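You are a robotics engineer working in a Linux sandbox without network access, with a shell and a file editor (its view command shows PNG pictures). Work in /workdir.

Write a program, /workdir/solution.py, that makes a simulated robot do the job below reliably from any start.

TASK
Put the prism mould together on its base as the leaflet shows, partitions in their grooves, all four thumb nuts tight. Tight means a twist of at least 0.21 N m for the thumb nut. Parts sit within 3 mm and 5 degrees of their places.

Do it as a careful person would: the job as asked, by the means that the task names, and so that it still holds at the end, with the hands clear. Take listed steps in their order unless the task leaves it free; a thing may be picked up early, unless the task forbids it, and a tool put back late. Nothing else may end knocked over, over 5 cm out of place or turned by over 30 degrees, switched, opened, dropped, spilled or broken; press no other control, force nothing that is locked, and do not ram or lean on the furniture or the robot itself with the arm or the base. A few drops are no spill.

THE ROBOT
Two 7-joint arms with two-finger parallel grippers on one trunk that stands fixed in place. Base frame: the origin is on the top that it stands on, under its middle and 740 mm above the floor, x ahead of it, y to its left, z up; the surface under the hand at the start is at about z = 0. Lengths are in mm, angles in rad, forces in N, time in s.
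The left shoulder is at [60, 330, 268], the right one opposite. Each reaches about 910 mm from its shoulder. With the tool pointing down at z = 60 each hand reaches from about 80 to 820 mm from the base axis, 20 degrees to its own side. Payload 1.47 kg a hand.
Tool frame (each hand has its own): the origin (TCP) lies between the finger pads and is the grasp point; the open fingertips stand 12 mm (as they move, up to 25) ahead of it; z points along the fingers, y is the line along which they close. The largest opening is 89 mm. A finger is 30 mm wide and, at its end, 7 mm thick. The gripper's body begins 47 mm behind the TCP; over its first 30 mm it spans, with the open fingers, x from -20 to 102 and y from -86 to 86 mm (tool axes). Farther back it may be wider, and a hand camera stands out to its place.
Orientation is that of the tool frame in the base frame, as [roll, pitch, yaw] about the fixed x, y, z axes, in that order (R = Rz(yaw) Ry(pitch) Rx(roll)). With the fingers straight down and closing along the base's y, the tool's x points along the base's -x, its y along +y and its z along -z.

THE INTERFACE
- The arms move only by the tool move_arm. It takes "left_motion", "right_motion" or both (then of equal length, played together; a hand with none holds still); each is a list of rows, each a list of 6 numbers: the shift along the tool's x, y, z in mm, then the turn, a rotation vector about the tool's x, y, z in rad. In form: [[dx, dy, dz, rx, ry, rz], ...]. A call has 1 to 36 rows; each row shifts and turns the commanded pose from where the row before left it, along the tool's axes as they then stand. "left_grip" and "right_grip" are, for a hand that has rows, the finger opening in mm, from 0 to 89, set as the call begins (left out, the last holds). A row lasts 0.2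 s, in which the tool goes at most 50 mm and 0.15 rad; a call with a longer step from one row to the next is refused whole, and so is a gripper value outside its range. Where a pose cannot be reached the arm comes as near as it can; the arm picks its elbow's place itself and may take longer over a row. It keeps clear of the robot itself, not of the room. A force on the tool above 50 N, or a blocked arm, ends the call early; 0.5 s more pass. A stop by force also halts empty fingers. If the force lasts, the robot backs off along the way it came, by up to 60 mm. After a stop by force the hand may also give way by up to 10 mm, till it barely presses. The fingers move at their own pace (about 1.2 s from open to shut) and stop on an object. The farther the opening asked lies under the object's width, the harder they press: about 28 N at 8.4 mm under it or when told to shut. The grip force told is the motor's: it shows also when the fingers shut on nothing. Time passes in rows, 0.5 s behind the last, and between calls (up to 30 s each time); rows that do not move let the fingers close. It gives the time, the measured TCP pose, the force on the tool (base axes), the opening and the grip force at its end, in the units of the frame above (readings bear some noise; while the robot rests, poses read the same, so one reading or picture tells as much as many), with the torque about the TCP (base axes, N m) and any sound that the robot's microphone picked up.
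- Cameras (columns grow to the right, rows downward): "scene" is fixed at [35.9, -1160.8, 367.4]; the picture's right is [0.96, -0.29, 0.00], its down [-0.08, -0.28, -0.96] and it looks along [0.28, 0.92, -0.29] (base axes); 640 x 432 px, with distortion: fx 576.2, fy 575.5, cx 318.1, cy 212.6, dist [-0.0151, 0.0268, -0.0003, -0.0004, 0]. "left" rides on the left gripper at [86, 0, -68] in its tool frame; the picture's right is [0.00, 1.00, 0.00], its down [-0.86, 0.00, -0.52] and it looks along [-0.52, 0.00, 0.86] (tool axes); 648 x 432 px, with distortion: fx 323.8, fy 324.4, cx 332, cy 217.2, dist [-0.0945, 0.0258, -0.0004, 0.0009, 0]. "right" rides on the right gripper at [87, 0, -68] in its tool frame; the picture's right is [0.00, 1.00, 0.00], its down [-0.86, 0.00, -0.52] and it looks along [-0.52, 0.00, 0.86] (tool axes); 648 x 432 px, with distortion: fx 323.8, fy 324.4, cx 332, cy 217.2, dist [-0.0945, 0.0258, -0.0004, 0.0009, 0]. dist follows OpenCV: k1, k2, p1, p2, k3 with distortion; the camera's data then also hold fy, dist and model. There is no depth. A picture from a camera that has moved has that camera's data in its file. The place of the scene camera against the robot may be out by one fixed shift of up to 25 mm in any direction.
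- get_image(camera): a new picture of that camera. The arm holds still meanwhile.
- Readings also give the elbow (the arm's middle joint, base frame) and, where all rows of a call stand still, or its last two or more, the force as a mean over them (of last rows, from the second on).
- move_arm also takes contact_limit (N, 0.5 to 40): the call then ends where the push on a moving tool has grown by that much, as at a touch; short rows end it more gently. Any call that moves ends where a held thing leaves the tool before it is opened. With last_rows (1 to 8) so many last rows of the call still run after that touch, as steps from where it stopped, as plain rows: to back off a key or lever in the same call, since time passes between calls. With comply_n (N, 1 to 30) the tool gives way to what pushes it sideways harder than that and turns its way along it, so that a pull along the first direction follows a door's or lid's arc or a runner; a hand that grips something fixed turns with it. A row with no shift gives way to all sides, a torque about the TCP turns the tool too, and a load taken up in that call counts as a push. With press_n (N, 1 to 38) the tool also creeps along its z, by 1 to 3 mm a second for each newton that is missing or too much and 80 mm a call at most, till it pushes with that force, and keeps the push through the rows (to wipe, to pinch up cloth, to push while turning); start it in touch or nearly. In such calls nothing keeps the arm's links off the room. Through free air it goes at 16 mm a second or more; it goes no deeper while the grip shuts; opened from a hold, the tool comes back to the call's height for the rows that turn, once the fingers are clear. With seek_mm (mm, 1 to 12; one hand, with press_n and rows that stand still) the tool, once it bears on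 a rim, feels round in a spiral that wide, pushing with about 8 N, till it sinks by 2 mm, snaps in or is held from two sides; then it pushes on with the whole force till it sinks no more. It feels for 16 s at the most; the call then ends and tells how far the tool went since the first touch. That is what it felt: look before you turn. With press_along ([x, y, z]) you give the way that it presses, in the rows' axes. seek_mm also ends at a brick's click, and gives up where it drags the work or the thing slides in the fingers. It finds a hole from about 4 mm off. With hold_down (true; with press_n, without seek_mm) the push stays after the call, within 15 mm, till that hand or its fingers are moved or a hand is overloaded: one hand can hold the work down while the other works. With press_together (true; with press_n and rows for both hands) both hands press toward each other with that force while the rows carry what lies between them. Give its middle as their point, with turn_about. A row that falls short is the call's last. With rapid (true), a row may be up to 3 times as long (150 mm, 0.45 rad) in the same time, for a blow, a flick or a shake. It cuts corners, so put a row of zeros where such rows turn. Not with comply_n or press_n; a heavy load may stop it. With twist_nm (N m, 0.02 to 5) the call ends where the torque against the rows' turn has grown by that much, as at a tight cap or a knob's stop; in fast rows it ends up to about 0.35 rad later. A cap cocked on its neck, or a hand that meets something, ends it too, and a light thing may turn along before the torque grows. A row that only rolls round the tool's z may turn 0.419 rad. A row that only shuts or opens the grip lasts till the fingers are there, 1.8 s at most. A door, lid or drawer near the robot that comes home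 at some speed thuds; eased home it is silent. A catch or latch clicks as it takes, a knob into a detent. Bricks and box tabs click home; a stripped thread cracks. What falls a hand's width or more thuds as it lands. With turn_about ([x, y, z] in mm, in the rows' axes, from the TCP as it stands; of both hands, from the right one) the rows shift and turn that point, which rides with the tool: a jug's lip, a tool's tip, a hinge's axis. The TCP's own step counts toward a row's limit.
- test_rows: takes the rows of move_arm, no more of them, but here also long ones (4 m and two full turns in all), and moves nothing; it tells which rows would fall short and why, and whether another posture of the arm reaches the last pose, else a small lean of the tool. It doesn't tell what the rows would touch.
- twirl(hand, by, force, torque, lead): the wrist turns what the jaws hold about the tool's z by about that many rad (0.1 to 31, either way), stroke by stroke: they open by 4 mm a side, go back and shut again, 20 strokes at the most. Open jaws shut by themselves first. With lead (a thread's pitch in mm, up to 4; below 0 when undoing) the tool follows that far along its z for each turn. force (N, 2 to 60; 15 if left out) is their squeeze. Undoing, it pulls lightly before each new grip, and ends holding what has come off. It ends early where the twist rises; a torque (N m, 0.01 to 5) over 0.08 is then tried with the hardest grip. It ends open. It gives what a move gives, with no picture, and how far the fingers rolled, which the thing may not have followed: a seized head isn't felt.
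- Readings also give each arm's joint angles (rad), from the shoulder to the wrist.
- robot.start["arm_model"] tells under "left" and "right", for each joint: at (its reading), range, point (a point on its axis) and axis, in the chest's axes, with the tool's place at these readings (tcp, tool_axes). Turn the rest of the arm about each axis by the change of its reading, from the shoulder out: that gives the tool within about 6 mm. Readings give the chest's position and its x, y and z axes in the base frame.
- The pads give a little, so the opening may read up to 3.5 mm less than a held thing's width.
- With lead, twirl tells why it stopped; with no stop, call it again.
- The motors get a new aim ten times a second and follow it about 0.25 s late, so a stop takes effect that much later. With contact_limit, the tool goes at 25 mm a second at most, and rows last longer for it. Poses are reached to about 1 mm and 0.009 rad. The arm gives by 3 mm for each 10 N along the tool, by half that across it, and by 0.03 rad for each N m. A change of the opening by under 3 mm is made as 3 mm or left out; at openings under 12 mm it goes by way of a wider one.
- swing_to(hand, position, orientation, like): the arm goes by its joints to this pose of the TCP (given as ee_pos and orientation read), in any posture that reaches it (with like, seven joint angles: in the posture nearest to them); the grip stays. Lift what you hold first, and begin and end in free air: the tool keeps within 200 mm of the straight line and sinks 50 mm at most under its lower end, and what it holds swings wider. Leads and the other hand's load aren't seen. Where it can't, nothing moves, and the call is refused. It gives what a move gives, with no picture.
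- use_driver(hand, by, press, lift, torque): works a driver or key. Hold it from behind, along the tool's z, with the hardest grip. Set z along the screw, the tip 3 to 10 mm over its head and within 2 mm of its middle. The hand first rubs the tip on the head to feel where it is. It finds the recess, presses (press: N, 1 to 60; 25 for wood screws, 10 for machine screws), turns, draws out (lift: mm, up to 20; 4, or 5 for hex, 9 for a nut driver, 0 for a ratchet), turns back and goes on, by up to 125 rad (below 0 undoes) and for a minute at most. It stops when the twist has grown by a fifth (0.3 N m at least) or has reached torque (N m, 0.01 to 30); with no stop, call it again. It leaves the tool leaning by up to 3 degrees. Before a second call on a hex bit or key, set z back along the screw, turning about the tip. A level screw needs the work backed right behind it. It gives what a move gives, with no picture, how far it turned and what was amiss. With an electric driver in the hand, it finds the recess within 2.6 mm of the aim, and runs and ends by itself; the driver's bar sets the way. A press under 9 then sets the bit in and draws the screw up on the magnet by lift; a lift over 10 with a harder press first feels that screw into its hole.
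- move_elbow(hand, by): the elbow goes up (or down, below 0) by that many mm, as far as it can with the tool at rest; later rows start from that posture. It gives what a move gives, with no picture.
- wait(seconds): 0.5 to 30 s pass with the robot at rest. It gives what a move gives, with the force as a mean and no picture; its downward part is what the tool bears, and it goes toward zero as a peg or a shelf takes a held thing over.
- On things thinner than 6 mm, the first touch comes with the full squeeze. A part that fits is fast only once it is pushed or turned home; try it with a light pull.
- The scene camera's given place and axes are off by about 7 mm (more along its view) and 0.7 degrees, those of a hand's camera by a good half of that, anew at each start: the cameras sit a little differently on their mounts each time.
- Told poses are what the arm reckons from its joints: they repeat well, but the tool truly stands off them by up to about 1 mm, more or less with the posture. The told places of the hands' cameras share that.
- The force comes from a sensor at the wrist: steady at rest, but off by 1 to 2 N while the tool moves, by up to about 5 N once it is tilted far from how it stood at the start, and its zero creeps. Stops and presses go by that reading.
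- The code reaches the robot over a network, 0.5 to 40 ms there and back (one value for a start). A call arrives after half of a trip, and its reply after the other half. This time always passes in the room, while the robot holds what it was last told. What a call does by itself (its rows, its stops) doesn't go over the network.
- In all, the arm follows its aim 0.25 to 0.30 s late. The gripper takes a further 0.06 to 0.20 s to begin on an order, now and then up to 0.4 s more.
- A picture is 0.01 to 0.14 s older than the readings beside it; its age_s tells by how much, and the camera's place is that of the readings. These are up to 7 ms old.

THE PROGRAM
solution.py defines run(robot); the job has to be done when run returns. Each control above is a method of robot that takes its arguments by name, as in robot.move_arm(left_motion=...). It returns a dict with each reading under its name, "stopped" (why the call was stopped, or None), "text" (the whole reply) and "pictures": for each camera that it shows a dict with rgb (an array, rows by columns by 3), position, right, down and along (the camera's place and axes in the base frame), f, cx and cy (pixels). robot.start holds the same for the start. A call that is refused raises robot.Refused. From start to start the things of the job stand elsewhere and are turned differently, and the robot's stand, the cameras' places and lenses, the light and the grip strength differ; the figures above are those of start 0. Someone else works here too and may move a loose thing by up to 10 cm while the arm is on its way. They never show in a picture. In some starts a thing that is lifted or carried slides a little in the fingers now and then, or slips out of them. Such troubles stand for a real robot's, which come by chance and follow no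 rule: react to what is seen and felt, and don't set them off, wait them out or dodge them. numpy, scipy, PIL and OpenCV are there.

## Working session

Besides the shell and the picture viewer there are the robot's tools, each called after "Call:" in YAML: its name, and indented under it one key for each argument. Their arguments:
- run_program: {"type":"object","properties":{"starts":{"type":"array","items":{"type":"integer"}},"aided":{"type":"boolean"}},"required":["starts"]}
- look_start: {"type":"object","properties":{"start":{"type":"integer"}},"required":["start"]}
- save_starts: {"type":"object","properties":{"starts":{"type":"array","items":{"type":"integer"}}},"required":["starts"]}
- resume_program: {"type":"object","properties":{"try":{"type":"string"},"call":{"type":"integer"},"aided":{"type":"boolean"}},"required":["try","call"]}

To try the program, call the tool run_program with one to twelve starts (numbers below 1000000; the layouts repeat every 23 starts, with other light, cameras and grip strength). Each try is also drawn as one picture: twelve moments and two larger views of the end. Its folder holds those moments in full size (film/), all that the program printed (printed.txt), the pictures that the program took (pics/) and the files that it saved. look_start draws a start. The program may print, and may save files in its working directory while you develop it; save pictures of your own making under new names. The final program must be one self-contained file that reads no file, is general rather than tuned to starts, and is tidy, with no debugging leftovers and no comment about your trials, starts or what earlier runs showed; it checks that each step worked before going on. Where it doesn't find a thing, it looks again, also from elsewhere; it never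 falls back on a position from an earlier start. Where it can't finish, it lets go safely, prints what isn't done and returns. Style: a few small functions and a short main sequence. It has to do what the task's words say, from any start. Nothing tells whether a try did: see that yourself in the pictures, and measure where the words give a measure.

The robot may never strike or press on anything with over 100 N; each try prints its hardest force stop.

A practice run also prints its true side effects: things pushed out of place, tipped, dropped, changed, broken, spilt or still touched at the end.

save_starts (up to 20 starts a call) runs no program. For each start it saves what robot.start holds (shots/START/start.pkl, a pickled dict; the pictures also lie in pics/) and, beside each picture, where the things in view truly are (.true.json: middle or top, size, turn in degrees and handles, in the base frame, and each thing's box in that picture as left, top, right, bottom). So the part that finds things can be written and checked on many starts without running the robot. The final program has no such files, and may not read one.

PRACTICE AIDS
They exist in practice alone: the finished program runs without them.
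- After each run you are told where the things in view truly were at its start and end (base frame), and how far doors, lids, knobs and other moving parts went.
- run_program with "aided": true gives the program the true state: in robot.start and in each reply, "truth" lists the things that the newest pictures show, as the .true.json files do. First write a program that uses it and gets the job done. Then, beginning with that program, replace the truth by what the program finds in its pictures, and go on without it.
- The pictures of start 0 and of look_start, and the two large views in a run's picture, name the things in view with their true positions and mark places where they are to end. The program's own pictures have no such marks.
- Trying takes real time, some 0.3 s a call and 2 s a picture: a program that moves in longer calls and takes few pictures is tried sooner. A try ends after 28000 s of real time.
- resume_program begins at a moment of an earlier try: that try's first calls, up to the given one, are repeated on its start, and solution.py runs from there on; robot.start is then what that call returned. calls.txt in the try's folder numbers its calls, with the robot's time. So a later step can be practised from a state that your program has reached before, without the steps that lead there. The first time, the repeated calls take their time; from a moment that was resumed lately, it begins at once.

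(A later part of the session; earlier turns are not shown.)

```bash
cd /workdir && cat src/f_job.py
```

```text
# ---------------------------------------------------------------- the job

ALL_ROUND = np.arange(0, 6.2, np.pi / 6)
PITCH, TWIST, THREAD = 1.25, 0.33, 7

# For each part: its width between the pads, how deep the fingertips go, and the tool's headings and leans.
GRASPS = {PLATE: (12, 24, (0, np.pi), (0.25, 0.4)),
          PARTITION: (10, 24, (0, np.pi), (0.3, 0.45)),
          HOPPER: (56, 19, (-np.pi / 2, np.pi / 2), (0.15, 0.35, -0.1)),
          SLEEVE: (18, 13, ALL_ROUND, (0, 0.25, -0.25, -0.45, 0.5)),
          NUT: (28, 12, ALL_ROUND, (0, 0.2, -0.2, 0.4, -0.4, 0.6))}
TURNS = {PLATE: [0], PARTITION: [0, np.pi], HOPPER: [0, np.pi], SLEEVE: ALL_ROUND, NUT: ALL_ROUND}
SEATS = ([(PLATE, pose((0, 86 * s, FLOOR), (s > 0) * np.pi * Z)) for s in (1, -1)]
         + [(PARTITION, pose((x, 0, FLOOR), np.pi / 2 * Z)) for x in GROOVES]
         + [(HOPPER, pose(55 * Z))]
         + [(shape, pose((x, y, z))) for shape, z in ((SLEEVE, 61), (NUT, 87 + THREAD)) for x, y in STUDS])


def grasps(shape):
    """Ways to hold a part: a price, and the tool's pose in the part's frame."""
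    width, depth, headings, leans = GRASPS[shape]
    return [(3 * k, downward(heading, lean, (shape.height - depth + 11 * abs(lean) * (shape is NUT)) * Z)
             @ pose(-fingertip(width) * Z)) for k, lean in enumerate(leans) for heading in headings]


def entry(shape):
    """The height over the base at which a part begins to go into its place."""
    return FLOOR + PLATE.height if shape is PARTITION else STUD_TOP


def cheapest(options):
    return sorted(options, key=lambda option: option[0])


class Job:
    def __init__(self, robot):
        state, self.world = dict(robot.start), []
        self.hands = [Hand(robot, side, state, self.world) for side in ('left', 'right')]
        self.world += [Thing(COLUMN, pose(hand.arm.foot)) for hand in self.hands] + [Thing(COLUMN, pose())]
        self.hand, self.base, self.mould, self.home = None, None, [], None

    def loose(self, shape):
        return [thing for thing in self.world if thing.shape is shape and thing not in self.mould]

    def use(self, hand):
        """Makes this hand the working one, with the other out of its way."""
        if hand is not self.hand:
            next(other for other in self.hands if other is not hand).park()
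            hand.move(moved(hand.tool, max(5, 340 - hand.tool[2, 3]) * Z), grip=89)
            self.hand = hand
        return hand

    def find_base(self):
        """Looks over the table from high up, first between the hands, until the base is seen."""
        first = sum(hand.tool[:3, 3] for hand in self.hands) / 2 * (1, 1, 0)
        spots = [np.array([x, y, 0.0]) for x in (300, 600) for y in (-600, -300, 0, 300, 600)]
        for spot in [first] + sorted(spots, key=lambda s: norm(s - first)):
            hand = self.use(min(self.hands, key=lambda h: norm(h.arm.foot - spot)))
            view = hand.look_at(spot, 470, floor=300)
            if view is None:
                continue
            hand.lens.learn_table([view])
            for score, T in candidates(BASE, [view], self.world, spot, 400, 2):
                base = Thing(BASE, T)
                if score > 0.5 and fit([base], [view], self.world, (8, 8, 4, 3e-4, 3e-4, 0.05), reach=8) > 0.5:
                    self.base = base
                    self.world.append(base), self.mould.append(base)
                    return
        raise Trouble('the base was not found')

    def survey(self):
        """Pictures of the table around the base."""
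        spots = [apply(self.base.pose, np.array([x, y, 0])) for x, y in
                 ((0, 90), (0, -90), (-280, -110), (-280, 110), (280, 110), (280, -110))]
        views = [self.hand.look_at(spot, 440, floor=300 * (self.hand.tool[2, 3] > 310)) for spot in spots]
        return [view for view in views if view]

    def calibrate(self, views):
        self.hand.lens.learn_table(views)
        for reach in (10, 4):
            fit([self.base], views, self.world, (8, 8, 2, 3e-4, 3e-4, 0.05), reach=reach, lens=self.hand.lens)

    def take_stock(self, views):
        """Finds anew all the parts that are still loose."""
        self.world[:] = [t for t in self.world if t.shape not in GRASPS or t in self.mould]
        for shape in (HOPPER, PLATE, PARTITION, SLEEVE, NUT):
            count = sum(s is shape for s, _ in SEATS) - sum(t.shape is shape for t in self.mould)
            self.world += detect(shape, views, self.world, self.base.place, 620, count) if count else []
        note('stock', [(t.shape.name[:3], *t.place[:2].round().astype(int).tolist()) for t in self.world[4:] if t not in self.mould])

    def get_bearings(self):
        self.find_base()
        hand = self.use(min(self.hands, key=lambda h: norm(h.arm.foot - self.base.place)))
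        views = self.survey()
        self.calibrate(views)
        self.world += detect(LEAFLET, views, self.world, self.base.place, 450, 1)
        first = np.arctan2(hand.tool[1, 0], hand.tool[0, 0]) + np.pi
        close = [hand.look_at(self.base.place, 330, first + turn + np.array([0, -0.3, 0.3]), leans)
                 for turn, leans in ((0, (0.6, 0.3)), (1.57, (0.1, 0.4)), (3.14, (0.5, 0.2)), (4.71, (0.1, 0.4)))]
        self.calibrate(views + [view for view in close if view])
        self.take_stock(views)

    def seat_routes(self, shape, seat, hold):
        """Ways down to a seat for a part that is held so: (price, route)."""
        hand, routes = self.hand, []
        for turn in TURNS[shape]:
            T = self.base.pose @ seat @ pose(turn=turn * Z) @ inv(hold)
            hover = moved(T, (entry(shape) - seat[2, 3] + 14) * Z)
            room = hand.room([T, hover], GRASPS[shape][0] + 8, without=hand.held)
            if room > 1.5:
                routes.append((12 / room, [hand.above(hover), hover, T]))
        return routes

    def choose(self, shape, seat):
        """The handiest ways to take a loose part for a seat: (price, part, grasp, route), and postures for them."""
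        hand, (width, *_), picks, onward = self.hand, GRASPS[shape], [], {}
        for price, grasp in grasps(shape):
            key = round(grasp[2, 0], 2) if shape in (SLEEVE, NUT) else len(onward)
            if key not in onward:
                routes = self.seat_routes(shape, seat, inv(grasp))
                options = hand.plan([r for _, r in routes], width, [(shape, inv(grasp))] * len(routes))
                onward[key] = min([routes[k][0] + cost for cost, k, _ in options], default=np.inf)
            for thing in self.loose(shape) if onward[key] < np.inf else []:
                T = thing.pose @ grasp
                hover = moved(T, 65 * Z)
                room = hand.room([T, moved(T, 30 * Z), hover, hand.above(hover)], width + 14, without=thing)
                if room > 2:
                    picks.append((price + onward[key] + 12 / room, thing, grasp, [hand.above(hover), hover, T]))
        picks = cheapest(picks)
        for first in range(0, len(picks), 24):
            batch = picks[first:first + 24]
            options = hand.plan([p[3] for p in batch], width + 14, [(shape, inv(p[2])) for p in batch])
            if options:
                return batch, cheapest((cost + batch[k][0], k, q) for cost, k, q in options)
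        raise Trouble(f'no {shape.name} can be reached')

    def pick(self, shape, seat):
        hand, width = self.hand, GRASPS[shape][0]
        picks, options = self.choose(shape, seat)
        hand.grip(width + 14)
        _, thing, grasp, route = picks[hand.enter([p[3] for p in picks], options)]
        hand.move(route[1])
        before = thing.pose
        share = fit([thing], [hand.look()], self.world, reach=8)
        note('hover', shape.name, share, before, thing.pose, 'lean', -grasp[2, 0])
        if share < 0.55:
            raise Trouble(f'the {shape.name} is not where it was')
        if shape in (SLEEVE, NUT):
            thing.pose = moved(before, thing.place - before[:3, 3])
        T = thing.pose @ grasp
        hand.move(moved(T, 30 * Z))
        if hand.feel(T, 6):
            raise Trouble(f'the fingers met something on the way to the {shape.name}')
        hand.grip(0)
        note('gripped', hand.opening, hand.read('grip_force'), hand.read('wrist_force'), hand.tool, T)
        if abs(hand.opening - width + 1) > 3:
            raise Trouble(f'the fingers missed the {shape.name}')
        hand.held, hand.hold, self.home = thing, inv(moved(grasp, (inv(thing.pose) @ hand.tool - grasp)[:3, 3])), thing.pose
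        hand.hold[1, 3] = 0
        hand.move(route[1], route[0])
        note('lifted', hand.opening, hand.read('wrist_force'), hand.read('moment'))
        self.see_held(hand.look())

    def see_held(self, view):
        """Finds how the part sits in the fingers."""
        hand = self.hand
        share = fit([hand.held], [view], [hand.held], (1, 0.2, 0.3, 3e-4, 0.002, 0.001), hand.tool, reach=6)
        note('held', share, hand.tool, hand.held.pose @ inv(hand.hold), (inv(hand.tool) @ hand.held.pose)[1, 3], hand.opening)
        hand.hold = inv(hand.tool) @ hand.held.pose

    def see_mould(self, view):
        before = self.base.pose
        share = fit(self.mould, [view], self.world, (1.5, 1.5, 0.5, 3e-4, 3e-4, 0.004), reach=4)
        note('mould', share, before, self.base.pose)
        for plate in self.mould[1:3] if len(self.mould) < 7 else []:
            fit([plate], [view], self.world, (0.4, 0.2, 0.1, 1e-4, 1e-4, 0.002), reach=2.5)

    def target(self, shape, seat):
        """Where a part has to go: by the base, or for a partition by the grooves as they stand."""
        T = self.base.pose @ seat
        if shape is PARTITION:
            ends = [min((apply(inv(T) @ plate.pose, np.array([x, 3, 0])) for x in GROOVES), key=lambda p: abs(p[1]))
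                    for plate in self.mould[1:3]]
            T = T @ pose((ends[0] + ends[1]) / 2 * (1, 1, 0), (ends[0] - ends[1])[1] / (ends[0] - ends[1])[0] * Z)
        return T

    def put(self, seat):
        hand, thing = self.hand, self.hand.held
        shape, width = thing.shape, GRASPS[thing.shape][0]
        routes = self.seat_routes(shape, seat, hand.hold)
        options = hand.plan([r for _, r in routes], width, [hand.load] * len(routes))
        route = routes[hand.enter([r for _, r in routes], cheapest((c + routes[k][0], k, q) for c, k, q in options))][1]
        hand.move(route[1])
        turn = pose(turn=turn_of(inv(self.base.pose @ seat) @ route[2] @ hand.hold)[2] * Z)
        depth = entry(shape) - seat[2, 3]
        view = hand.look()
        self.see_held(view), self.see_mould(view)
        T = self.target(shape, seat) @ turn @ inv(hand.hold)
        hand.settle(moved(T, (depth + 3) * Z))
        note('aimed', hand.tool, moved(T, (depth + 3) * Z), hand.read('wrist_force'), hand.read('moment'))
        weight = hand.bears()
        for level in (2.5, 5.5):
            for radius in (1.5, 2.2, 3, 0):
                touched = hand.feel(moved(hand.tool, ((T - hand.tool)[2, 3] + depth - level) * Z), 10)
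                note('level', level, touched, hand.tool, moved(T, (depth - level) * Z), weight - hand.bears(), hand.read('wrist_force'), hand.read('moment'))
                if weight - hand.bears() < 1.2 and not touched or not radius:
                    break
                hand.wiggle(radius)
                note('wiggled', weight - hand.bears(), hand.read('wrist_force'), hand.read('moment'))
        touched = hand.feel(moved(hand.tool, ((T - hand.tool)[2, 3] - 3) * Z), 8)
        note('felt', touched, (hand.tool - T)[:3, 3], hand.read('wrist_force'), hand.read('moment'))
        if (hand.tool - T)[2, 3] > 2.5:
            hand.look()
            raise Trouble(f"the {shape.name} doesn't go into its place")
        hand.held = None
        hand.grip(width + 8)
        hand.move(moved(hand.tool, 35 * Z))
        hand.move(moved(hand.tool, 35 * Z), grip=89)
        thing.pose = self.target(shape, seat) @ turn
        view = hand.look()
        self.see_mould(view)
        before = thing.pose
        share = fit([thing], [view], self.world, (1, 1, 0.3, 0.002, 0.002, 0.005), reach=4)
        note('placed', share, before, thing.pose)
        self.mould.append(thing)
        hand.move(hand.above(hand.tool))

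    def put_back(self):
        """Stands the held part where it was taken from."""
        hand, width = self.hand, GRASPS[self.hand.held.shape][0]
        T = self.home @ inv(hand.hold)
        route = [hand.above(moved(T, 30 * Z)), moved(T, 30 * Z), T]
        hand.enter([route], hand.plan([route], width, [hand.load], seeds=200))
        hand.move(route[1])
        hand.feel(moved(T, -4 * Z), 10)
        hand.held = None
        hand.grip(width + 14)
        hand.move(route[1], route[0])

    def recover(self):
        hand = self.hand
        hand.play([STILL])
        if hand.opening < 5:
            hand.held = None
        if not hand.held:
            hand.grip(hand.opening + 10)
        hand.move(moved(hand.tool, max(5, 150 - hand.tool[2, 3]) * Z))
        hand.move(hand.above(hand.tool))
        if hand.held:
            self.put_back()
        hand.grip(89)
        self.take_stock(self.survey())

    def mount(self, shape, seat):
        for _ in range(3):
            try:
                self.pick(shape, seat)
                return self.put(seat)
            except Trouble as trouble:
                note('TROUBLE', trouble, self.hand.state['text'][-200:].replace('\n', ' ')), self.hand.look()
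                print(trouble)
                self.recover()
        raise Trouble(f'the {shape.name} could not be put in its place')

    def tighten(self, nut):
        hand, (width, depth, *_) = self.hand, GRASPS[NUT]
        grips = [downward(heading, 0, nut.place + (NUT.height - depth + fingertip(width)) * Z) for heading in ALL_ROUND]
        routes = [[hand.above(moved(T, 60 * Z)), moved(T, 60 * Z), T] + [T @ pose(turn=a * Z) for a in (1.3, 2.6)] for T in grips]
        hand.grip(width + 14)
        route = routes[hand.enter(routes, hand.plan(routes, width + 14))]
        hand.move(route[1])
        before = nut.pose
        view = hand.look()
        self.see_mould(view)
        share = fit([nut], [view], self.world, (1, 1, 0.3, 0.002, 0.002, 0.005), reach=4)
        note('nut', share, before, nut.pose, hand.read('joint angles'))
        T = moved(route[2], nut.place - before[:3, 3])
        hand.move(moved(T, 25 * Z))
        if hand.feel(T, 6):
            raise Trouble('the fingers met something on the way to the thumb nut')
        for _ in range(4):
            reply = hand.call('twirl', hand=hand.side, by=25, force=15, torque=TWIST, lead=PITCH)
            note('twirl', reply['stopped'], reply['fingers rolled'], reply['strokes'], (hand.tool - T)[:3, 3], hand.read('joint angles'), hand.read('wrist_force'), _tm.time() % 1000)
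            if reply['stopped']:
                break
            hand.move(hand.tool @ pose(turn=(turn_of(inv(hand.tool) @ T)[2] - 0.3) % (-2 * np.pi) / 2 * Z), moved(T, (hand.tool - T)[2, 3] * Z))
        hand.move(moved(hand.tool, 60 * Z))
        nut.pose = moved(nut.pose, -THREAD * Z)
        before = nut.pose
        share = fit([nut], [hand.look()], self.world, (0.4, 0.4, 2, 0.002, 0.002, 0.005), reach=4)
        note('tight', share, before, nut.pose)
        hand.move(hand.above(hand.tool))
```

```bash
cd /workdir && cat dev/hooks.py dev/run_a.py dev/res.sh build.py dev/off.py show.py
```

```text
import pickle as _pk, time as _tm, zlib as _zl
np.set_printoptions(suppress=True, linewidth=200, precision=2)
VIEWS=[]
def log(*a):
    with open('log.txt','a') as f: print(*a,file=f)
_look=Hand.look
def look2(self):
    v=_look(self); v.no=len(VIEWS)
    VIEWS.append(dict(pic=v.data,side=self.side,tool=self.tool,opening=self.opening,error=self.lens.error.copy(),table=self.lens.table,clock=self.state['clock'],
        world=[(t.shape.name,t.pose.copy()) for t in self.world],held=self.held and self.world.index(self.held)))
    return v
Hand.look=look2
_sd=Hand.swing_directly
def sd2(self,q,*a):
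    c=self.state['clock']; q0=self.read('joint angles'); ok=_sd(self,q,*a)
    log('   swing',self.side,'ok' if ok else 'REFUSED',q,self.tool[:3,3].round(),'dev %.2f'%np.abs(self.read('joint angles')-q).max(),'dq %.2f t %.1f'%(np.abs(q-q0).max(),self.state['clock']-c)); return ok
Hand.swing_directly=sd2
def dump(**extra):
    _pk.dump(dict(views=VIEWS,**extra),open('views.pkl','wb'))
def note(*a):
    out=[]; a=list(a)
    while a:
        x=a.pop(0)
        if getattr(x,'shape',None)==(4,4) and a and getattr(a[0],'shape',None)==(4,4):
            y=a.pop(0); d=inv(x)@y; out.append('D%s r%s'%(np.round(d[:3,3],2),np.round(turn_of(d)*1000,1)))
        elif isinstance(x,(float,np.floating)): out.append('%.2f'%x)
        else: out.append(str(x))
    log('[v%d c%d]'%(len(VIEWS)-1,CALLS[0]),*out)
CALLS=[0]
def counted(robot):
    class R:
        def __getattr__(s,n):
            f=getattr(robot,n)
            if n in ('start','Refused'): return f
            def g(*a,**k):
                r=f(*a,**k); CALLS[0]+=1; return r
            return g
    return R()
def snapshot(job,name):
    _pk.dump(dict(call=CALLS[0],world=[(t.shape.name,t.pose) for t in job.world],mould=[job.world.index(t) for t in job.mould],
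       side=job.hand.side,lens=[(h.lens.error,h.lens.table) for h in job.hands],held=job.hand.held and job.world.index(job.hand.held),hold=job.hand.hold,
       start={k:v for k,v in job.hand.robot.start.items() if k!='pictures'}),open('snap_%s.pkl'%name,'wb'))
    log('#### snapshot',name,'call',CALLS[0],'clock',job.hand.state['clock'])
def restore(robot,path):
    S=_pk.load(open(path,'rb')); SH={s.name:s for s in globals().values() if isinstance(s,Shape)}
    for k,v in S['start'].items(): robot.start.setdefault(k,v)
    now=dict(robot.start); 
    for k in ('arm_model','chest axes','chest position'): robot.start[k]=S['start'][k]
    job=Job(robot); job.world[:]=[Thing(SH[n],T) for n,T in S['world']]; job.mould=[job.world[k] for k in S['mould']]; job.base=job.mould[0]
    for h,(e,t) in zip(job.hands,S['lens']): h.lens.error,h.lens.table=e,t
    job.hand=[h for h in job.hands if h.side==S['side']][0]
    if S['held']: job.hand.held,job.hand.hold=job.world[S['held']],S['hold']
    CALLS[0]=S['call']; job.hand.play([STILL])
    return job
def go(job,first):
    t=_tm.time()
    try:
        if first is None: job.get_bearings()
        for k,(shape,seat) in list(enumerate(SEATS))[first or 0:]:
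            snapshot(job,str(k))
            job.mount(shape,seat)
            if shape is NUT: job.tighten(job.mould[-1])
        print('DONE')
    except Trouble as e: print('GAVE UP',e)
    finally: dump(); print('real %.0f s'%(_tm.time()-t))
def run(robot): go(Job(counted(robot)),None)
#!/bin/bash
# res.sh run snapshot first  -> builds a resuming solution and prints the call number
cd /workdir
echo "def run(robot): go(restore(counted(robot),'/workdir/runs/$1/snap_$2.pkl'),${3:-$2})" > dev/run_r.py
python3 build.py dev/hooks.py dev/run_a.py dev/run_r.py && python3 -c "import solution" && grep "snapshot $2 " runs/$1/log.txt
import sys,glob
src=''.join(open(f).read() for f in sorted(glob.glob('/workdir/src/*.py')))
for extra in sys.argv[1:]: src+='\n\n'+open(extra).read()
open('/workdir/solution.py','w').write(src)
"""offline helpers: exec the src files and rebuild views"""
import glob,pickle,json,sys,time
exec(''.join(open(f).read() for f in sorted(glob.glob('/workdir/src/*.py'))))
np.set_printoptions(suppress=True, linewidth=200, precision=2)
SH={s.name:s for s in globals().values() if isinstance(s,Shape)}
def load(d):
    D=pickle.load(open(f'/workdir/runs/{d}/views.pkl','rb')); lens={'left':Lens(),'right':Lens()}; V=[]
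    for r in D['views']:
        v=View(r['pic'],lens[r['side']],Thing(fingers(r['opening']),r['tool'])); v.rec=r; v.side=r['side']; V.append(v)
    return D,V
def draw(view,things,world=None,scale=1,box=None,col=(255,0,0)):
    im=view.data['rgb'].copy()
    x0,y0=(0,0) if box is None else box[:2]
    if box is not None: im=im[box[1]:box[3],box[0]:box[2]]
    im=cv2.resize(im,None,fx=scale,fy=scale,interpolation=cv2.INTER_CUBIC)
    for t in things:
        e=view.edges(t,things if world is None else world)
        if len(e)==0: continue
        uv=(view.project(apply(t.pose,e[:,:3]))-(x0,y0)+0.5)*scale-0.5
        for p in uv: cv2.circle(im,tuple(np.round(p*16).astype(int)),10,col,-1,cv2.LINE_AA,4)
    return im
def save(name,ims,cols=2):
    if not isinstance(ims,list): ims=[ims]
    ims=[np.dstack([(i*255).clip(0,255)]*3).astype(np.uint8) if i.ndim==2 else i for i in ims]
    h=max(i.shape[0] for i in ims); w=max(i.shape[1] for i in ims); cols=min(cols,len(ims)); rows=-(-len(ims)//cols)
    M=np.zeros((h*rows,w*cols,3),np.uint8)
    for k,i in enumerate(ims): M[k//cols*h:k//cols*h+i.shape[0],k%cols*w:k%cols*w+i.shape[1]]=i
    cv2.imwrite('/workdir/v/'+name+'.png',M[...,::-1])
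def truth(start):
    out={}
    for f in glob.glob(f'/workdir/shots/{start%23}/pics/*.true.json'):
        for t in json.load(open(f))['things']: out[(t['name'],tuple(t['centre']))]=t
    return list(out.values())
def calibrated(d):
    D,V=load(d); lens=V[-1].lens; base=Thing(BASE,D['base']); lens.learn_table(V)
    base.pose=pose(base.place*(1,1,0),turn_of(base.pose)*Z)
    for reach in (10,4): fit([base],V,[base],(8,8,1,.0003,.0003,.05),reach=reach,lens=lens)
    world=[Thing(COLUMN,pose((60,y,0))) for y in (330,-330)]+[Thing(COLUMN,pose()),base]
    return D,V,base,world
def scene(v):
    """things as known when view v was taken"""
    v.lens.error=v.rec['error']; v.lens.table=v.rec['table']
    W=[Thing(SH[n],T.copy()) for n,T in v.rec['world']]
    return W, (W[v.rec['held']] if v.rec['held'] else None)
exec(open('dev/off.py').read())
# show.py run views(comma) [scale] [box] [raw]
D,V=load(sys.argv[1]); sc=float(sys.argv[3]) if len(sys.argv)>3 else 1
box=eval(sys.argv[4]) if len(sys.argv)>4 else None; raw=len(sys.argv)>5
ims=[]
for k in eval('['+sys.argv[2]+']'):
    W,h=scene(V[k]); im=draw(V[k],[] if raw else [t for t in W if t.shape is not COLUMN],W,sc,box)
    cv2.putText(im,str(k),(5,20),0,.7,(0,255,0),2); ims.append(im)
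save('a',ims,max(1,1400//ims[0].shape[1]))
```

```bash
cd /workdir && tail -30 runs/022_start5/log.txt | cut -c1-260; cat tab.py; python3 tab.py | cut -c1-330; ls start0 start0/pics; cat start0/pics/000_scene.true.json 2>/dev/null | head -c 600
```

```text
   swing right ok [ 1.26 -0.73 -0.98  2.43  2.52 -1.25 -2.49] [ 290. -380.  210.] dev 0.01 dq 3.93 t 5.4
[v10 c416] mould 0.90 D[0.07 1.   0.04] r[-0.   0.1 -1.5]
[v10 c416] nut 0.77 D[-1.19  1.17  0.11] r[-0.1 -0.  -1.5] [ 1.1  -0.86 -0.77  2.69  2.55 -1.22 -2.36]
[v10 c419] twirl None 18.33 7 [ 1.27 -0.53 -3.54] [ 0.49 -0.39 -0.54  2.73  2.86 -0.79 -0.33] [-0.9  0.4  1.2] 526.58
[v10 c421] twirl None 18.33 7 [ 0.77 -0.23 -6.94] [ 0.5  -0.4  -0.54  2.74  2.85 -0.77 -0.29] [-0.9  0.6  1.4] 673.16
[v10 c423] twirl the twist at the wrist rose to the torque asked for 3.14 4 [ 1.77 -0.03 -7.34] [ 1.23 -0.85 -0.96  2.83  2.35 -1.05 -2.11] [-0.8  0.6  1.6] 744.79
[v11 c425] tight 0.80 D[ 0.26 -0.14 -0.55] r[ 0.1  0.1 -0. ]
#### snapshot 13 call 426 clock 865.6
   swing right ok [-0.08 -0.7  -0.97  2.42  2.54 -1.23 -2.27] [  68. -565.  210.] dev 0.03 dq 1.44 t 2.4
[v12 c431] hover thumb nut 0.87 D[ 1.18 -0.44 -0.  ] r[0. 0. 0.] lean 0.00
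[v12 c434] gripped 27.60 28.4 [-0.4  0.9  1.5] D[-0.52  0.07  0.32] r[-0.4  2.   2. ]
[v12 c435] lifted 27.60 [-1.   0.7  0.5] [-0.1  -0.16  0.  ]
[v13 c436] held 0.55 D[-0.39  0.13 -0.  ] r[-0. -0. -0.] 0.13 27.60
   swing right ok [ 1.8  -0.47 -1.57  2.03  2.63 -1.17 -2.17] [ 396. -367.  210.] dev 0.07 dq 1.86 t 3.1
[v14 c440] held 0.62 D[-0.67  0.14 -0.09] r[-0.  -0.1 -0. ] 0.27 27.60
[v14 c440] mould 0.77 D[-0.23 -0.15  0.14] r[-0.2  0.   1.6]
[v14 c441] aimed D[-0.36 -0.12  0.4 ] r[0.2 1.9 0.3] [-0.9  0.8  0.5] [-0.11 -0.13  0.  ]
[v14 c442] level 2.50 False D[-0.09 -0.05  1.5 ] r[0.2 3.9 0.3] 4.00 [-1.8  1.7  4.5] [ 0.01 -0.1   0.  ]
[v14 c443] wiggled 0.90 [-2.8  3.1  1.4] [-0.05 -0.1   0.  ]
[v14 c444] level 2.50 False D[ 0.23  0.11 -0.  ] r[-1.   3.9  0.3] 0.90 [-2.7  3.3  1.4] [-0.08 -0.09  0.  ]
[v14 c445] level 5.50 False D[0.11 0.3  1.2 ] r[0.2 3.9 0.3] 3.30 [-3.2  3.3  3.8] [-0.07 -0.06  0.  ]
[v14 c446] wiggled 0.40 [-2.9  2.6  0.9] [-0.02 -0.05  0.  ]
[v14 c447] level 5.50 False D[0.45 0.1  0.1 ] r[0.2 3.9 0.3] 0.40 [-3.2  2.8  0.9] [-0.06 -0.09  0.  ]
[v14 c448] felt True [ 0.55 -0.09  0.6 ] [-2.1  0.9  1.5] [-0.03 -0.23  0.  ]
[v15 c452] mould 0.85 D[ 0.34 -0.34 -0.19] r[-0.2  0.1 -0.7]
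[v15 c452] placed 0.64 D[0.36 0.53 0.07] r[-0.  0. -0.]
   swing right ok [ 1.81 -0.66 -1.44  2.06  2.45 -1.26 -2.5 ] [ 395. -365.  210.] dev 0.06 dq 0.41 t 1.4
[v16 c458] mould 0.84 D[-0.24  0.29  0.12] r[-0.1 -0.1 -0.1]
[v16 c458] nut 0.84 D[-0.55  0.02  0.08] r[-0.  -0.1 -0.1] [ 1.84 -0.71 -1.48  2.12  2.38 -1.22 -2.43]
[v16 c461] twirl None 21.12 7 [ 0.95  0.72 -4.01] [ 2.07 -0.4  -1.97  2.15  2.67 -0.87  2.67] [-1.2  0.8  1.2] 979.91
import json,glob,pickle
for s in range(23):
    th={}
    for c in ['scene','left','right']:
        for t in json.load(open(f'shots/{s}/pics/000_{c}.true.json'))['things']:
            th[(t['name'],tuple(t['centre']))]=t
    st=pickle.load(open(f'shots/{s}/start.pkl','rb'))
    print('==',s,'L',st['left_ee_pos'],'R',st['right_ee_pos'],'cam',st['pictures']['scene']['position'], round(st['pictures']['scene']['f']), round(st['pictures']['right']['f']))
    names=sorted(set(k[0] for k in th))
    for n in names:
        ts=[t for k,t in th.items() if k[0]==n]
        print('  ',n,set(tuple(t['size']) for t in ts),[(int(t['centre'][0]),int(t['centre'][1]),int(t['yaw'])) for t in ts])
== 0 L [462.6, -16.4, 343.2] R [67.9, -730.4, 325.2] cam [   35.9 -1160.8   367.4] 576 324
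   filling hopper {(214.0, 194.0, 25.0)} [(338, -582, -88)]
   grooved end plate {(210.0, 18.0, 40.0)} [(171, -157, -88), (244, -36, 82)]
   leaflet {(420.0, 193.0, 265.0)} [(579, -300, -90)]
   mould partition {(10.0, 166.0, 40.0)} [(380, 31, -94), (425, -41, -85), (373, -86, -96), (383, -137, -95)]
   spacer sleeve {(18.0, 18.0, 26.0)} [(469, -567, -101), (550, -549, -77), (499, -618, -89), (511, -559, -96)]
   thumb nut {(28.0, 28.0, 16.0)} [(86, -440, -81), (178, -566, -58), (182, -489, -69), (85, -597, -112)]
== 1 L [459.7, -54.5, 220.2] R [68.4, -730.1, 349.8] cam [ -117.7 -1316.8   966.9] 576 324
   filling hopper {(214.0, 194.0, 25.0)} [(324, -665, -95)]
   grooved end plate {(210.0, 18.0, 40.0)} [(206, -109, 65)]
   leaflet {(420.0, 193.0, 265.0)} [(579, -350, -90)]
   mould partition {(10.0, 166.0, 40.0)} [(360, -14, -94), (372, -85, -100), (381, -141, -89), (376, -184, -92)]
   spacer sleeve {(18.0, 18.0, 26.0)} [(481, -607, -87), (506, -682, -95), (481, -749, -90), (539, -596, -65)]
   thumb nut {(28.0, 28.0, 16.0)} [(137, -503, -127), (79, -515, -121), (175, -665, -111), (70, -625, -118)]
   tie bolt {(28.0, 28.0, 176.0)} [(480, 293, -90)]
== 2 L [455.8, -79.8, 260.5] R [68.8, -730.5, 282.0] cam [-212.2 -493.7 1340.7] 576 324
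   filling hopper {(214.0, 194.0, 25.0)} [(334, -591, -85)]
   grooved end plate {(210.0, 18.0, 40.0)} [(176, -68, -88), (226, -47, 86)]
   leaflet {(420.0, 193.0, 265.0)} [(568, -267, -91)]
   mould partition {(10.0, 166.0, 40.0)} [(399, 56, -99), (392, -26, -86), (349, -102, -87), (369, -159, -97)]
   spacer sleeve {(18.0, 18.0, 26.0)} [(483, -507, -97), (521, -519, -96), (504, -676, -117), (531, -588, -71)]
   thumb nut {(28.0, 28.0, 16.0)} [(165, -450, -104), (120, -548, -107), (184, -628, -90), (151, -709, -95)]
== 3 L [463.0, -17.9, 243.7] R [68.2, -730.4, 258.6] cam [ -183.4 -1329.7   867.5] 576 324
   filling hopper {(214.0, 194.0, 25.0)} [(329, -618, -94)]
   grooved end plate {(210.0, 18.0, 40.0)} [(137, -144, -73), (218, -70, 89)]
   mould partition {(10.0, 166.0, 40.0)} [(341, -33, -91), (413, -82, -82), (331, -146, -97), (361, -201, -77)]
   spacer sleeve {(18.0, 18.0, 26.0)} [(465, -590, -78), (600, -605, -116), (570, -680, -111), (530, -656, -75)]
   thumb nut {(28.0, 28.0, 16.0)} [(174, -535, -82), (103, -533, -73), (89, -639, -83), (145, -749, -89)]
   tie bolt {(28.0, 28.0, 176.0)} [(480, 293, -90)]
== 4 L [462.1, -19.8, 266.9] R [68.4, -730.3, 323.7] cam [-266.9  287.5  634.5] 548 324
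   filling hopper {(214.0, 194.0, 25.0)} [(326, -628, -98)]
   grooved end plate {(210.0, 18.0, 40.0)} [(159, -135, -80), (228, -119, 89)]
   mould partition {(10.0, 166.0, 40.0)} [(435, -3, -62), (447, -86, -92), (367, -153, -90), (365, -201, -78)]
   spacer sleeve {(18.0, 18.0, 26.0)} [(480, -590, -94), (493, -643, -95), (542, -706, -124), (532, -593, -102)]
   thumb nut {(28.0, 28.0, 16.0)} [(178, -540, -96), (65, -543, -104), (147, -640, -82), (77, -598, -109)]
   tie bolt {(28.0, 28.0, 176.0)} [(480, 293, -90)]
== 5 L [461.5, -33.9, 220.3] R [68.4, -730.2, 286.8] cam [ -76.2 -544.2 1351.6] 576 324
   filling hopper {(214.0, 194.0, 25.0)} [(332, -518, -91)]
   grooved end plate {(210.0, 18.0, 40.0)} [(161, -52, -89), (231, 1, 77)]
   leaflet {(420.0, 193.0, 265.0)} [(579, -250, -90)]
   mould partition {(10.0, 166.0, 40.0)} [(390, 72, -90), (454, 27, -93), (362, -15, -83), (382, -64, -95)]
   spacer sleeve {(18.0, 18.0, 26.0)} [(475, -503, -93), (467, -558, -105), (546, -593, -64), (567, -495, -96)]
   thumb nut {(28.0, 28.0, 16.0)} [(140, -432, -98), (160, -512, -76), (132, -583, -97), (68, -542, -53)]
== 6 L [386.7, -64.2, 289.1] R [68.1, -730.3, 320.9] cam [   50.3 -1112.5   631.4] 475 324
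   filling hopper {(214.0, 194.0, 25.0)} [(330, -639, -97)]
   grooved end plate {(210.0, 18.0, 40.0)} [(170, -81, -83), (228, -96, 93)]
   mould partition {(10.0, 166.0, 40.0)} [(406, -28, -107), (345, -89, -90), (373, -146, -98), (362, -205, -98)]
   spacer sleeve {(18.0, 18.0, 26.0)} [(476, -603, -89), (472, -640, -97), (528, -690, -121), (559, -624, -113)]
   thumb nut {(28.0, 28.0, 16.0)} [(166, -485, -66), (76, -529, -75), (67, -619, -84), (59, -685, -123)]
   tie bolt {(28.0, 28.0, 176.0)} [(360, 293, -90)]
== 7 L [387.2, -62.9, 307.8] R [68.7, -730.6, 310.7] cam [ -322.2 -1365.7   789.1] 576 324
   filling hopper {(214.0, 194.0, 25.0)} [(324, -678, -91)]
   grooved end plate {(210.0, 18.0, 40.0)} [(135, -114, -62), (248, -130, 84)]
   mould partition {(10.0, 166.0, 40.0)} [(435, -6, -85), (422, -78, -96), (369, -147, -87), (374, -200, -89)]
   spacer sleeve {(18.0, 18.0, 26.0)} [(392, -540, -117), (537, -640, -75), (509, -718, -102), (484, -623, -122)]
   thumb nut {(28.0, 28.0, 16.0)} [(100, -511, -113), (164, -546, -85), (109, -586, -88), (124, -734, -54)]
   tie bolt {(28.0, 28.0, 176.0)} [(360, 293, -90)]
== 8 L [387.7, -55.8, 311.3] R [68.3, -730.7, 323.3] cam [-324.1 -914.2  641.6] 461 324
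   filling hopper {(214.0, 194.0, 25.0)} [(315, -623, -88)]
   grooved end plate {(210.0, 18.0, 40.0)} [(119, -112, -110), (253, -61, 86)]
   mould partition {(10.0, 166.0, 40.0)} [(368, -10, -73), (479, -86, -98), (368, -135, -90), (376, -184, -96)]
   spacer sleeve {(18.0, 18.0, 26.0)} [(449, -609, -96), (589, -612, -81), (504, -722, -95), (461, -664, -112)]
   thumb nut {(28.0, 28.0, 16.0)} [(146, -489, -96), (79, -550, -63), (153, -622, -123), (87, -727, -62)]
   tie bolt {(28.0, 28.0, 176.0)} [(360, 293, -90)]
== 9 L [455.5, -81.9, 286.7] R [68.1, -730.3, 349.4] cam [-151.2 -424.7 1360.3] 576 324
   filling hopper {(214.0, 194.0, 25.0)} [(316, -569, -89)]
   grooved end plate {(210.0, 18.0, 40.0)} [(204, -17, -88), (253, -16, 92)]
   leaflet {(420.0, 193.0, 265.0)} [(570, -300, -91)]
   mould partition {(10.0, 166.0, 40.0)} [(376, 39, -107), (388, -30, -93), (324, -173, -93), (364, -101, -82)]
   spacer sleeve {(18.0, 18.0, 26.0)} [(440, -506, -90), (481, -603, -112), (592, -568, -98), (462, -558, -77)]
   thumb nut {(28.0, 28.0, 16.0)} [(131, -511, -56), (134, -566, -77), (84, -597, -77), (166, -642, -57)]
== 10 L [461.7, -29.7, 301.5] R [68.0, -730.1, 253.7] cam [ -254.2 -1545.5   365.2] 576 324
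   filling hopper {(214.0, 194.0, 25.0)} [(330, -681, -92)]
   grooved end plate {(210.0, 18.0, 40.0)} [(90, -177, -59), (241, -65, 81)]
   mould partition {(10.0, 166.0, 40.0)} [(387, -43, -95), (368, -93, -97), (367, -142, -93), (361, -212, -96)]
   spacer sleeve {(18.0, 18.0, 26.0)} [(400, -531, -94), (471, -653, -76), (515, -670, -99), (553, -605, -100)]
   thumb nut {(28.0, 28.0, 16.0)} [(142, -556, -125), (194, -527, -94), (67, -592, -79), (80, -672, -74)]
   tie bolt {(28.0, 28.0, 176.0)} [(480, 293, -90)]
== 11 L [455.2, -84.7, 263.6] R [68.5, -730.4, 309.2] cam [ -239.9 -1272.9   903.2] 576 324
   filling hopper {(214.0, 194.0, 25.0)} [(339, -681, -92)]
   grooved end plate {(210.0, 18.0, 40.0)} [(163, -89, -93), (218, -71, 88)]
   leaflet {(420.0, 193.0, 265.0)} [(565, -330, -91)]
   mould partition {(10.0, 166.0, 40.0)} [(336, -42, -98), (431, -89, -86), (358, -137, -85), (365, -212, -93)]
   spacer sleeve {(18.0, 18.0, 26.0)} [(468, -597, -120), (555, -608, -103), (604, -666, -94), (492, -677, -107)]
   thumb nut {(28.0, 28.0, 16.0)} [(64, -435, -89), (144, -612, -123), (163, -671, -72), (169, -758, -72)]
== 12 L [386.4, -62.0, 336.5] R [68.1, -730.3, 350.0] cam [-169.9 -359.3 1375.2] 576 324
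   filling hopper {(214.0, 194.0, 25.0)} [(322, -642, -91)]
   grooved end plate {(210.0, 18.0, 40.0)} [(101, -111, -83), (190, -74, 86)]
   mould partition {(10.0, 166.0, 40.0)} [(470, -16, -71), (413, -90, -82), (357, -136, -87), (334, -192, -83)]
   spacer sleeve {(18.0, 18.0, 26.0)} [(479, -613, -81), (558, -620, -107), (503, -686, -81), (457, -655, -103)]
   thumb nut {(28.0, 28.0, 16.0)} [(167, -556, -76), (76, -567, -113), (178, -653, -102), (107, -690, -64)]
   tie bolt {(28.0, 28.0, 176.0)} [(360, 293, -90)]
== 13 L [451.2, 356.1, 286.9] R [460.2, -49.7, 257.5] cam [1239.   552.8  630.4] 524 324
   filling hopper {(214.0, 194.0, 25.0)} [(255, 61, 179)]
   grooved end plate {(210.0, 18.0, 40.0)} [(725, 323, 160), (774, 214, -17)]
   leaflet {(420.0, 193.0, 265.0)} [(553, -170, -177)]
   mould partition {(10.0, 166.0, 40.0)} [(868, -5, 162), (810, 49, -178), (681, 49, -179), (713, 19, -178)]
   spacer sleeve {(18.0, 18.0, 26.0)} [(291, -69, -178), (254, -130, 175), (249, -172, -149), (248, -77, 180)]
   thumb nut {(28.0, 28.0, 16.0)} [(486, 242, -174), (400, 323, 163), (308, 196, -154), (188, 285, 150)]
== 14 L [454.8, -82.7, 245.1] R [68.4, -730.4, 267.4] cam [  48.4 -241.5 1055.5] 458 324
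   filling hopper {(214.0, 194.0, 25.0)} [(320, -531, -92)]
   grooved end plate {(210.0, 18.0, 40.0)} [(165, -13, -69), (249, 6, 93)]
   leaflet {(420.0, 193.0, 265.0)} [(568, -253, -91)]
   mould partition {(10.0, 166.0, 40.0)} [(407, 103, -73), (378, 36, -84), (384, -10, -85), (368, -88, -90)]
   spacer sleeve {(18.0, 18.0, 26.0)} [(461, -499, -70), (467, -567, -97), (511, -592, -69), (535, -498, -110)]
   thumb nut {(28.0, 28.0, 16.0)} [(108, -415, -58), (150, -498, -80), (80, -519, -95), (89, -615, -102)]
== 15 L [386.3, -63.3, 340.7] R [68.2, -730.5, 349.8] cam [-108.4 -458.5 1369.4] 576 324
   filling hopper {(214.0, 194.0, 25.0)} [(332, -626, -94)]
   grooved end plate {(210.0, 18.0, 40.0)} [(158, -188, -84), (228, -63, 76)]
   mould partition {(10.0, 166.0, 40.0)} [(412, -23, -86), (408, -79, -92), (384, -147, -86), (310, -201, -98)]
   spacer sleeve {(18.0, 18.0, 26.0)} [(471, -590, -96), (510, -659, -80), (561, -638, -87), (515, -597, -62)]
   thumb nut {(28.0, 28.0, 16.0)} [(168, -474, -102), (90, -545, -74), (159, -630, -77), (117, -715, -99)]
   tie bolt {(28.0, 28.0, 176.0)} [(360, 293, -90)]
== 16 L [459.0, -56.7, 220.3] R [67.8, -730.1, 260.7] cam [ -159.9 -1168.3  1102. ] 576 324
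   filling hopper {(214.0, 194.0, 25.0)} [(333, -680, -86)]
   leaflet {(420.0, 193.0, 265.0)} [(579, -350, -90)]
   mould partition {(10.0, 166.0, 40.0)} [(388, 4, -84), (376, -79, -102), (374, -143, -88), (330, -218, -93)]
   spacer sleeve {(18.0, 18.0, 26.0)} [(382, -540, -102), (507, -666, -125), (482, -738, -77), (468, -658, -104)]
   thumb nut {(28.0, 28.0, 16.0)} [(155, -452, -118), (84, -550, -116), (177, -595, -102), (71, -657, -56)]
   tie bolt {(28.0, 28.0, 176.0)} [(480, 293, -90), (420, 293, -90)]
== 17 L [462.1, -24.2, 333.0] R [68.5, -730.4, 269.1] cam [   20.7 -1108.    636.4] 419 324
   filling hopper {(214.0, 194.0, 25.0)} [(324, -640, -98)]
   mould partition {(10.0, 166.0, 40.0)} [(431, -7, -113), (428, -85, -80), (349, -139, -90), (354, -202, -88)]
   spacer sleeve {(18.0, 18.0, 26.0)} [(465, -621, -85), (565, -594, -86), (524, -702, -82), (521, -645, -107)]
   thumb nut {(28.0, 28.0, 16.0)} [(84, -419, -113), (178, -576, -98), (62, -628, -102), (178, -767, -124)]
   tie bolt {(28.0, 28.0, 176.0)} [(480, 293, -90), (420, 293, -90), (360, 293, -90)]
== 18 L [461.8, -28.6, 248.8] R [68.8, -730.6, 350.5] cam [    3.5 -1110.9   726. ] 462 324
   filling hopper {(214.0, 194.0, 25.0)} [(319, -633, -92)]
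   mould partition {(10.0, 166.0, 40.0)} [(327, 1, -74), (375, -60, -94), (367, -142, -89), (272, -182, -88)]
   spacer sleeve {(18.0, 18.0, 26.0)} [(445, -618, -87), (517, -649, -75), (491, -729, -63), (467, -685, -93)]
   thumb nut {(28.0, 28.0, 16.0)} [(116, -548, -91), (175, -568, -85), (106, -605, -109), (220, -776, -86)]
   tie bolt {(28.0, 28.0, 176.0)} [(480, 293, -90), (420, 293, -90), (360, 293, -90)]
== 19 L [462.0, -23.5, 295.5] R [68.4, -730.6, 331.6] cam [ -304.1 -1492.7   452.1] 576 324
   filling hopper {(214.0, 194.0, 25.0)} [(328, -645, -86)]
   grooved end plate {(210.0, 18.0, 40.0)} [(97, -158, -63), (191, -132, 92)]
   mould partition {(10.0, 166.0, 40.0)} [(343, -32, -99), (429, -91, -81), (365, -227, -87), (305, -168, -88)]
   spacer sleeve {(18.0, 18.0, 26.0)} [(460, -604, -93), (466, -650, -95), (547, -653, -116), (498, -611, -93)]
   thumb nut {(28.0, 28.0, 16.0)} [(147, -456, -87), (145, -563, -82), (76, -579, -55), (175, -693, -113)]
   tie bolt {(28.0, 28.0, 176.0)} [(480, 293, -90)]
== 20 L [390.1, -31.9, 285.1] R [68.4, -730.3, 350.6] cam [-260.7 -311.8 1355.8] 576 324
   filling hopper {(214.0, 194.0, 25.0)} [(321, -648, -95)]
   grooved end plate {(210.0, 18.0, 40.0)} [(156, -107, -79), (241, -88, 96)]
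   mould partition {(10.0, 166.0, 40.0)} [(394, 11, -128), (407, -82, -100), (379, -219, -90), (364, -159, -73)]
   spacer sleeve {(18.0, 18.0, 26.0)} [(472, -614, -80), (530, -641, -100), (492, -721, -65), (476, -657, -82)]
   thumb nut {(28.0, 28.0, 16.0)} [(86, -451, -84), (138, -540, -111), (71, -636, -56), (177, -629, -66)]
   tie bolt {(28.0, 28.0, 176.0)} [(420, 293, -90)]
== 21 L [462.0, -22.0, 340.1] R [68.3, -730.3, 278.0] cam [   29.1 -1250.2   314.1] 552 324
   filling hopper {(214.0, 194.0, 25.0)} [(323, -648, -92)]
   grooved end plate {(210.0, 18.0, 40.0)} [(149, -88, -105), (240, -109, 87)]
   mould partition {(10.0, 166.0, 40.0)} [(483, -27, -97), (433, -99, -89), (355, -144, -87), (377, -202, -78)]
   spacer sleeve {(18.0, 18.0, 26.0)} [(473, -612, -85), (463, -667, -84), (508, -731, -77), (523, -600, -92)]
   thumb nut {(28.0, 28.0, 16.0)} [(179, -554, -95), (108, -567, -88), (105, -637, -76), (157, -714, -70)]
   tie bolt {(28.0, 28.0, 176.0)} [(480, 293, -90)]
== 22 L [387.5, -58.2, 290.3] R [68.2, -730.5, 248.0] cam [-118.9 -433.4 1381.6] 576 324
   filling hopper {(214.0, 194.0, 25.0)} [(340, -633, -89)]
   grooved end plate {(210.0, 18.0, 40.0)} [(182, -69, -104), (253, -84, 90)]
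   mould partition {(10.0, 166.0, 40.0)} [(366, -35, -84), (399, -88, -93), (378, -136, -86), (380, -193, -88)]
   spacer sleeve {(18.0, 18.0, 26.0)} [(443, -494, -94), (473, -603, -76), (473, -727, -55), (535, -626, -84)]
   thumb nut {(28.0, 28.0, 16.0)} [(153, -524, -85), (87, -531, -92), (188, -647, -78), (88, -628, -124)]
   tie bolt {(28.0, 28.0, 176.0)} [(360, 293, -90)]
start0:
pics

start0/pics:
000_left.json
000_left.png
000_right.json
000_right.png
000_scene.json
000_scene.png
```

View /workdir/start0/pics/000_scene.png

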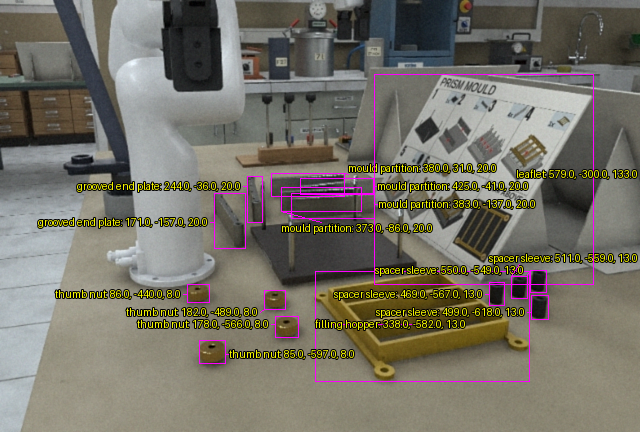

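```bash
cd /workdir && ls runs; for r in 019 020 021 022; do echo == $r; grep -h "twirl\|tight" runs/${r}_*/log.txt | cut -c1-250; cat runs/${r}_*/printed.txt | cut -c1-400 | head -20; done; cat dev/run_t.py
```

```text
002_start1
004_start0
005_start0
006_start0
007_start0
008_start0
008_start3
009_start0
009_start13
010_start0
010_start11
010_start13
010_start17
010_start20
010_start5
010_start8
011_start5
012_start5
013_start5
014_start5
015_start5
016_start5
017_start5
018_start5
019_start5
020_start5
021_start5
022_start5
== 019
== 020
[ 396.5 -173.7  120.3] [ 2.24  0.61 -1.83  2.51  0.74  0.96 -0.13]
clock: 538.1 | right_ee_pos: [395.4, -174.1, 117.2] | right_orientation: [-3.136, 0.0, -2.415] | right_wrist_force: [0.0, 0.2, 1.3] | right_mean force: [-0.35, 0.28, 1.31] | right_moment: [-0.03, -0.01, 0.0] | right_gripper_width: 41.1 | right_grip_force: 0.1 | right_joint angles: [2.082, 1.059, -1.78, 2.466, 1.086, 1.295, 2.046] | fingers rolled: 14.992 | strokes: 6 ['stopped', 'text', 'clock', '
clock: 607.7 | right_ee_pos: [396.1, -173.7, 114.5] | right_orientation: [3.138, -0.009, -1.722] | right_wrist_force: [-0.9, 0.7, 1.2] | right_mean force: [-0.51, 0.59, 0.96] | right_moment: [-0.09, -0.13, 0.0] | right_gripper_width: 41.1 | right_grip_force: 0.2 | right_joint angles: [2.115, 0.885, -1.761, 2.473, 0.97, 1.155, 1.431] | fingers rolled: 14.992 | strokes: 6 ['stopped', 'text', 'clock'
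clock: 657.3 | right_ee_pos: [395.5, -173.4, 112.1] | right_orientation: [3.136, 0.002, -0.136] | right_wrist_force: [-0.6, 0.6, 1.3] | right_mean force: [-0.49, 0.64, 1.32] | right_moment: [-0.1, -0.09, 0.0] | right_gripper_width: 41.1 | right_grip_force: 0.1 | right_joint angles: [2.244, 0.546, -1.815, 2.519, 0.691, 0.904, 0.051] | fingers rolled: 7.749 | strokes: 5 | stopped: the twist at the w
== 021
27.3 [-0.24 -0.11  0.11]
0.002 [-0.17 -0.07  0.3 ] [-0.7  0.2  1.5]  
0.014 [-0.04 -0.02  0.29] [-0.5 -0.3  1.3] [([396.0, -174.0, 95.0], -21.0)] 
0.025 [ 0.01 -0.04  0.32] [-0.2  0.3  1.5]  
0.042 [-0.06 -0.04  0.42] [-0.1  0.2  1.7] [([396.0, -174.0, 95.0], -22.0)] 
0.051 [-0.21  0.    0.28] [-1.   0.2  2.5]  
0.063 [ 0.   -0.09  0.33] [-1.1  0.2  1.6] [([396.0, -174.0, 95.0], -22.0)] 
0.093 [-0.18 -0.01  0.26] [-0.6  0.4  1.2]  
0.122 [-0.12 -0.04  0.3 ] [-0.6  0.4  0.9] [([396.0, -174.0, 95.0], -22.0)] 
0.157 [-0.13 -0.06  0.27] [-0.8  0.2  1.3]  
0.189 [ 0.07 -0.16  0.24] [-0.4  0.4  1.5] [([396.0, -174.0, 95.0], -22.0)] 
0.220 [ 0.02 -0.15  0.17] [-1.   0.7  1.1]  
0.252 [-0.14 -0.05  0.18] [-0.8  0.5  1.2] [([396.0, -174.0, 95.0], -23.0)] 
0.281 [ 0.02 -0.07  0.14] [-0.6  0.5  1.4]  
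0.312 [ 0.   -0.06  0.11] [-0.5  0.6  1.2] [([396.0, -174.0, 95.0], -23.0)] 
== 022
[v4 c375] twirl None 19.55 7 [ 1.32  1.39 -4.8 ] [ 0.03 -1.04  0.82  2.97  0.77  1.15  2.96] [0.1 0.7 1.4] 136.41
[v4 c377] twirl the twist at the wrist rose to the torque asked for 18.17 8 [ 1.12  1.19 -9.  ] [ 0.37 -0.81  0.46  3.    0.41  0.95  1.12] [-0.3  0.5  1.7] 319.44
[v5 c379] tight 0.78 D[ 0.16 -0.88  1.77] r[0.3 0.1 0. ]
[v10 c419] twirl None 18.33 7 [ 1.27 -0.53 -3.54] [ 0.49 -0.39 -0.54  2.73  2.86 -0.79 -0.33] [-0.9  0.4  1.2] 526.58
[v10 c421] twirl None 18.33 7 [ 0.77 -0.23 -6.94] [ 0.5  -0.4  -0.54  2.74  2.85 -0.77 -0.29] [-0.9  0.6  1.4] 673.16
[v10 c423] twirl the twist at the wrist rose to the torque asked for 3.14 4 [ 1.77 -0.03 -7.34] [ 1.23 -0.85 -0.96  2.83  2.35 -1.05 -2.11] [-0.8  0.6  1.6] 744.79
[v11 c425] tight 0.80 D[ 0.26 -0.14 -0.55] r[ 0.1  0.1 -0. ]
[v16 c461] twirl None 21.12 7 [ 0.95  0.72 -4.01] [ 2.07 -0.4  -1.97  2.15  2.67 -0.87  2.67] [-1.2  0.8  1.2] 979.91
real 1076 s
Traceback (most recent call last):
  File "solution.py", line 1108, in run
    def run(robot): go(restore(counted(robot),'/workdir/runs/019_start5/snap_nut.pkl'),11)
                    ~~^^^^^^^^^^^^^^^^^^^^^^^^^^^^^^^^^^^^^^^^^^^^^^^^^^^^^^^^^^^^^^^^^^^^
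  File "solution.py", line 1101, in go
    if shape is NUT: job.tighten(job.mould[-1])
                     ~~~~~~~~~~~^^^^^^^^^^^^^^^
  File "solution.py", line 1029, in tighten
    hand.move(hand.tool @ pose(turn=(turn_of(inv(hand.tool) @ T)[2] - 0.3) % (-2 * np.pi) / 2 * Z), moved(T, (hand.tool - T)[2, 3] * Z))
    ~~~~~~~~~^^^^^^^^^^^^^^^^^^^^^^^^^^^^^^^^^^^^^^^^^^^^^^^^^^^^^^^^^^^^^^^^^^^^^^^^^^^^^^^^^^^^^^^^^^^^^^^^^^^^^^^^^^^^^^^^^^^^^^^^^^^
  File "solution.py", line 556, in move
    reply = self.play(self.rows(goals) + [STILL], grip)
  File "solution.py", line 543, in play
    return self.call('move_arm', **{f'{self.side}_motion': np.array(rows, float).tolist()}, **options)
           ~~~~~~~~~^^^^^^^^^^^^^^^^^^^^^^^^^^^^^^^^^^^^^^^^^^^^^^^^^^^^^^^^^^^^^^^^^^^^^^^^^^^^^^^^^^
def run(robot):
    job=restore(counted(robot),'/workdir/runs/019_start5/snap_onstud.pkl'); h=job.hand; h.held=None
    h.grip(0); print(h.opening,h.read('moment')); T0=h.tool
    def yaw():
        r=robot.get_image(camera='right'); return [(t['centre'],t['yaw']) for t in r['truth'] if 'nut' in t['name'] and t['centre'][2]>50]
    for k in range(14):
        r=h.play([[0,0,0,0,0,0.012 if k<6 else 0.03]]+[STILL]); print('%.3f'%turn_of(inv(T0)@h.tool)[2],h.read('moment'),h.read('wrist_force'),yaw() if k%2 else '',r.get('sound',''))
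        if abs(h.read('moment')[2])>0.5: breakgrep: runs/020_*/log.txt: No such file or directory
grep: runs/021_*/log.txt: No such file or directory
```

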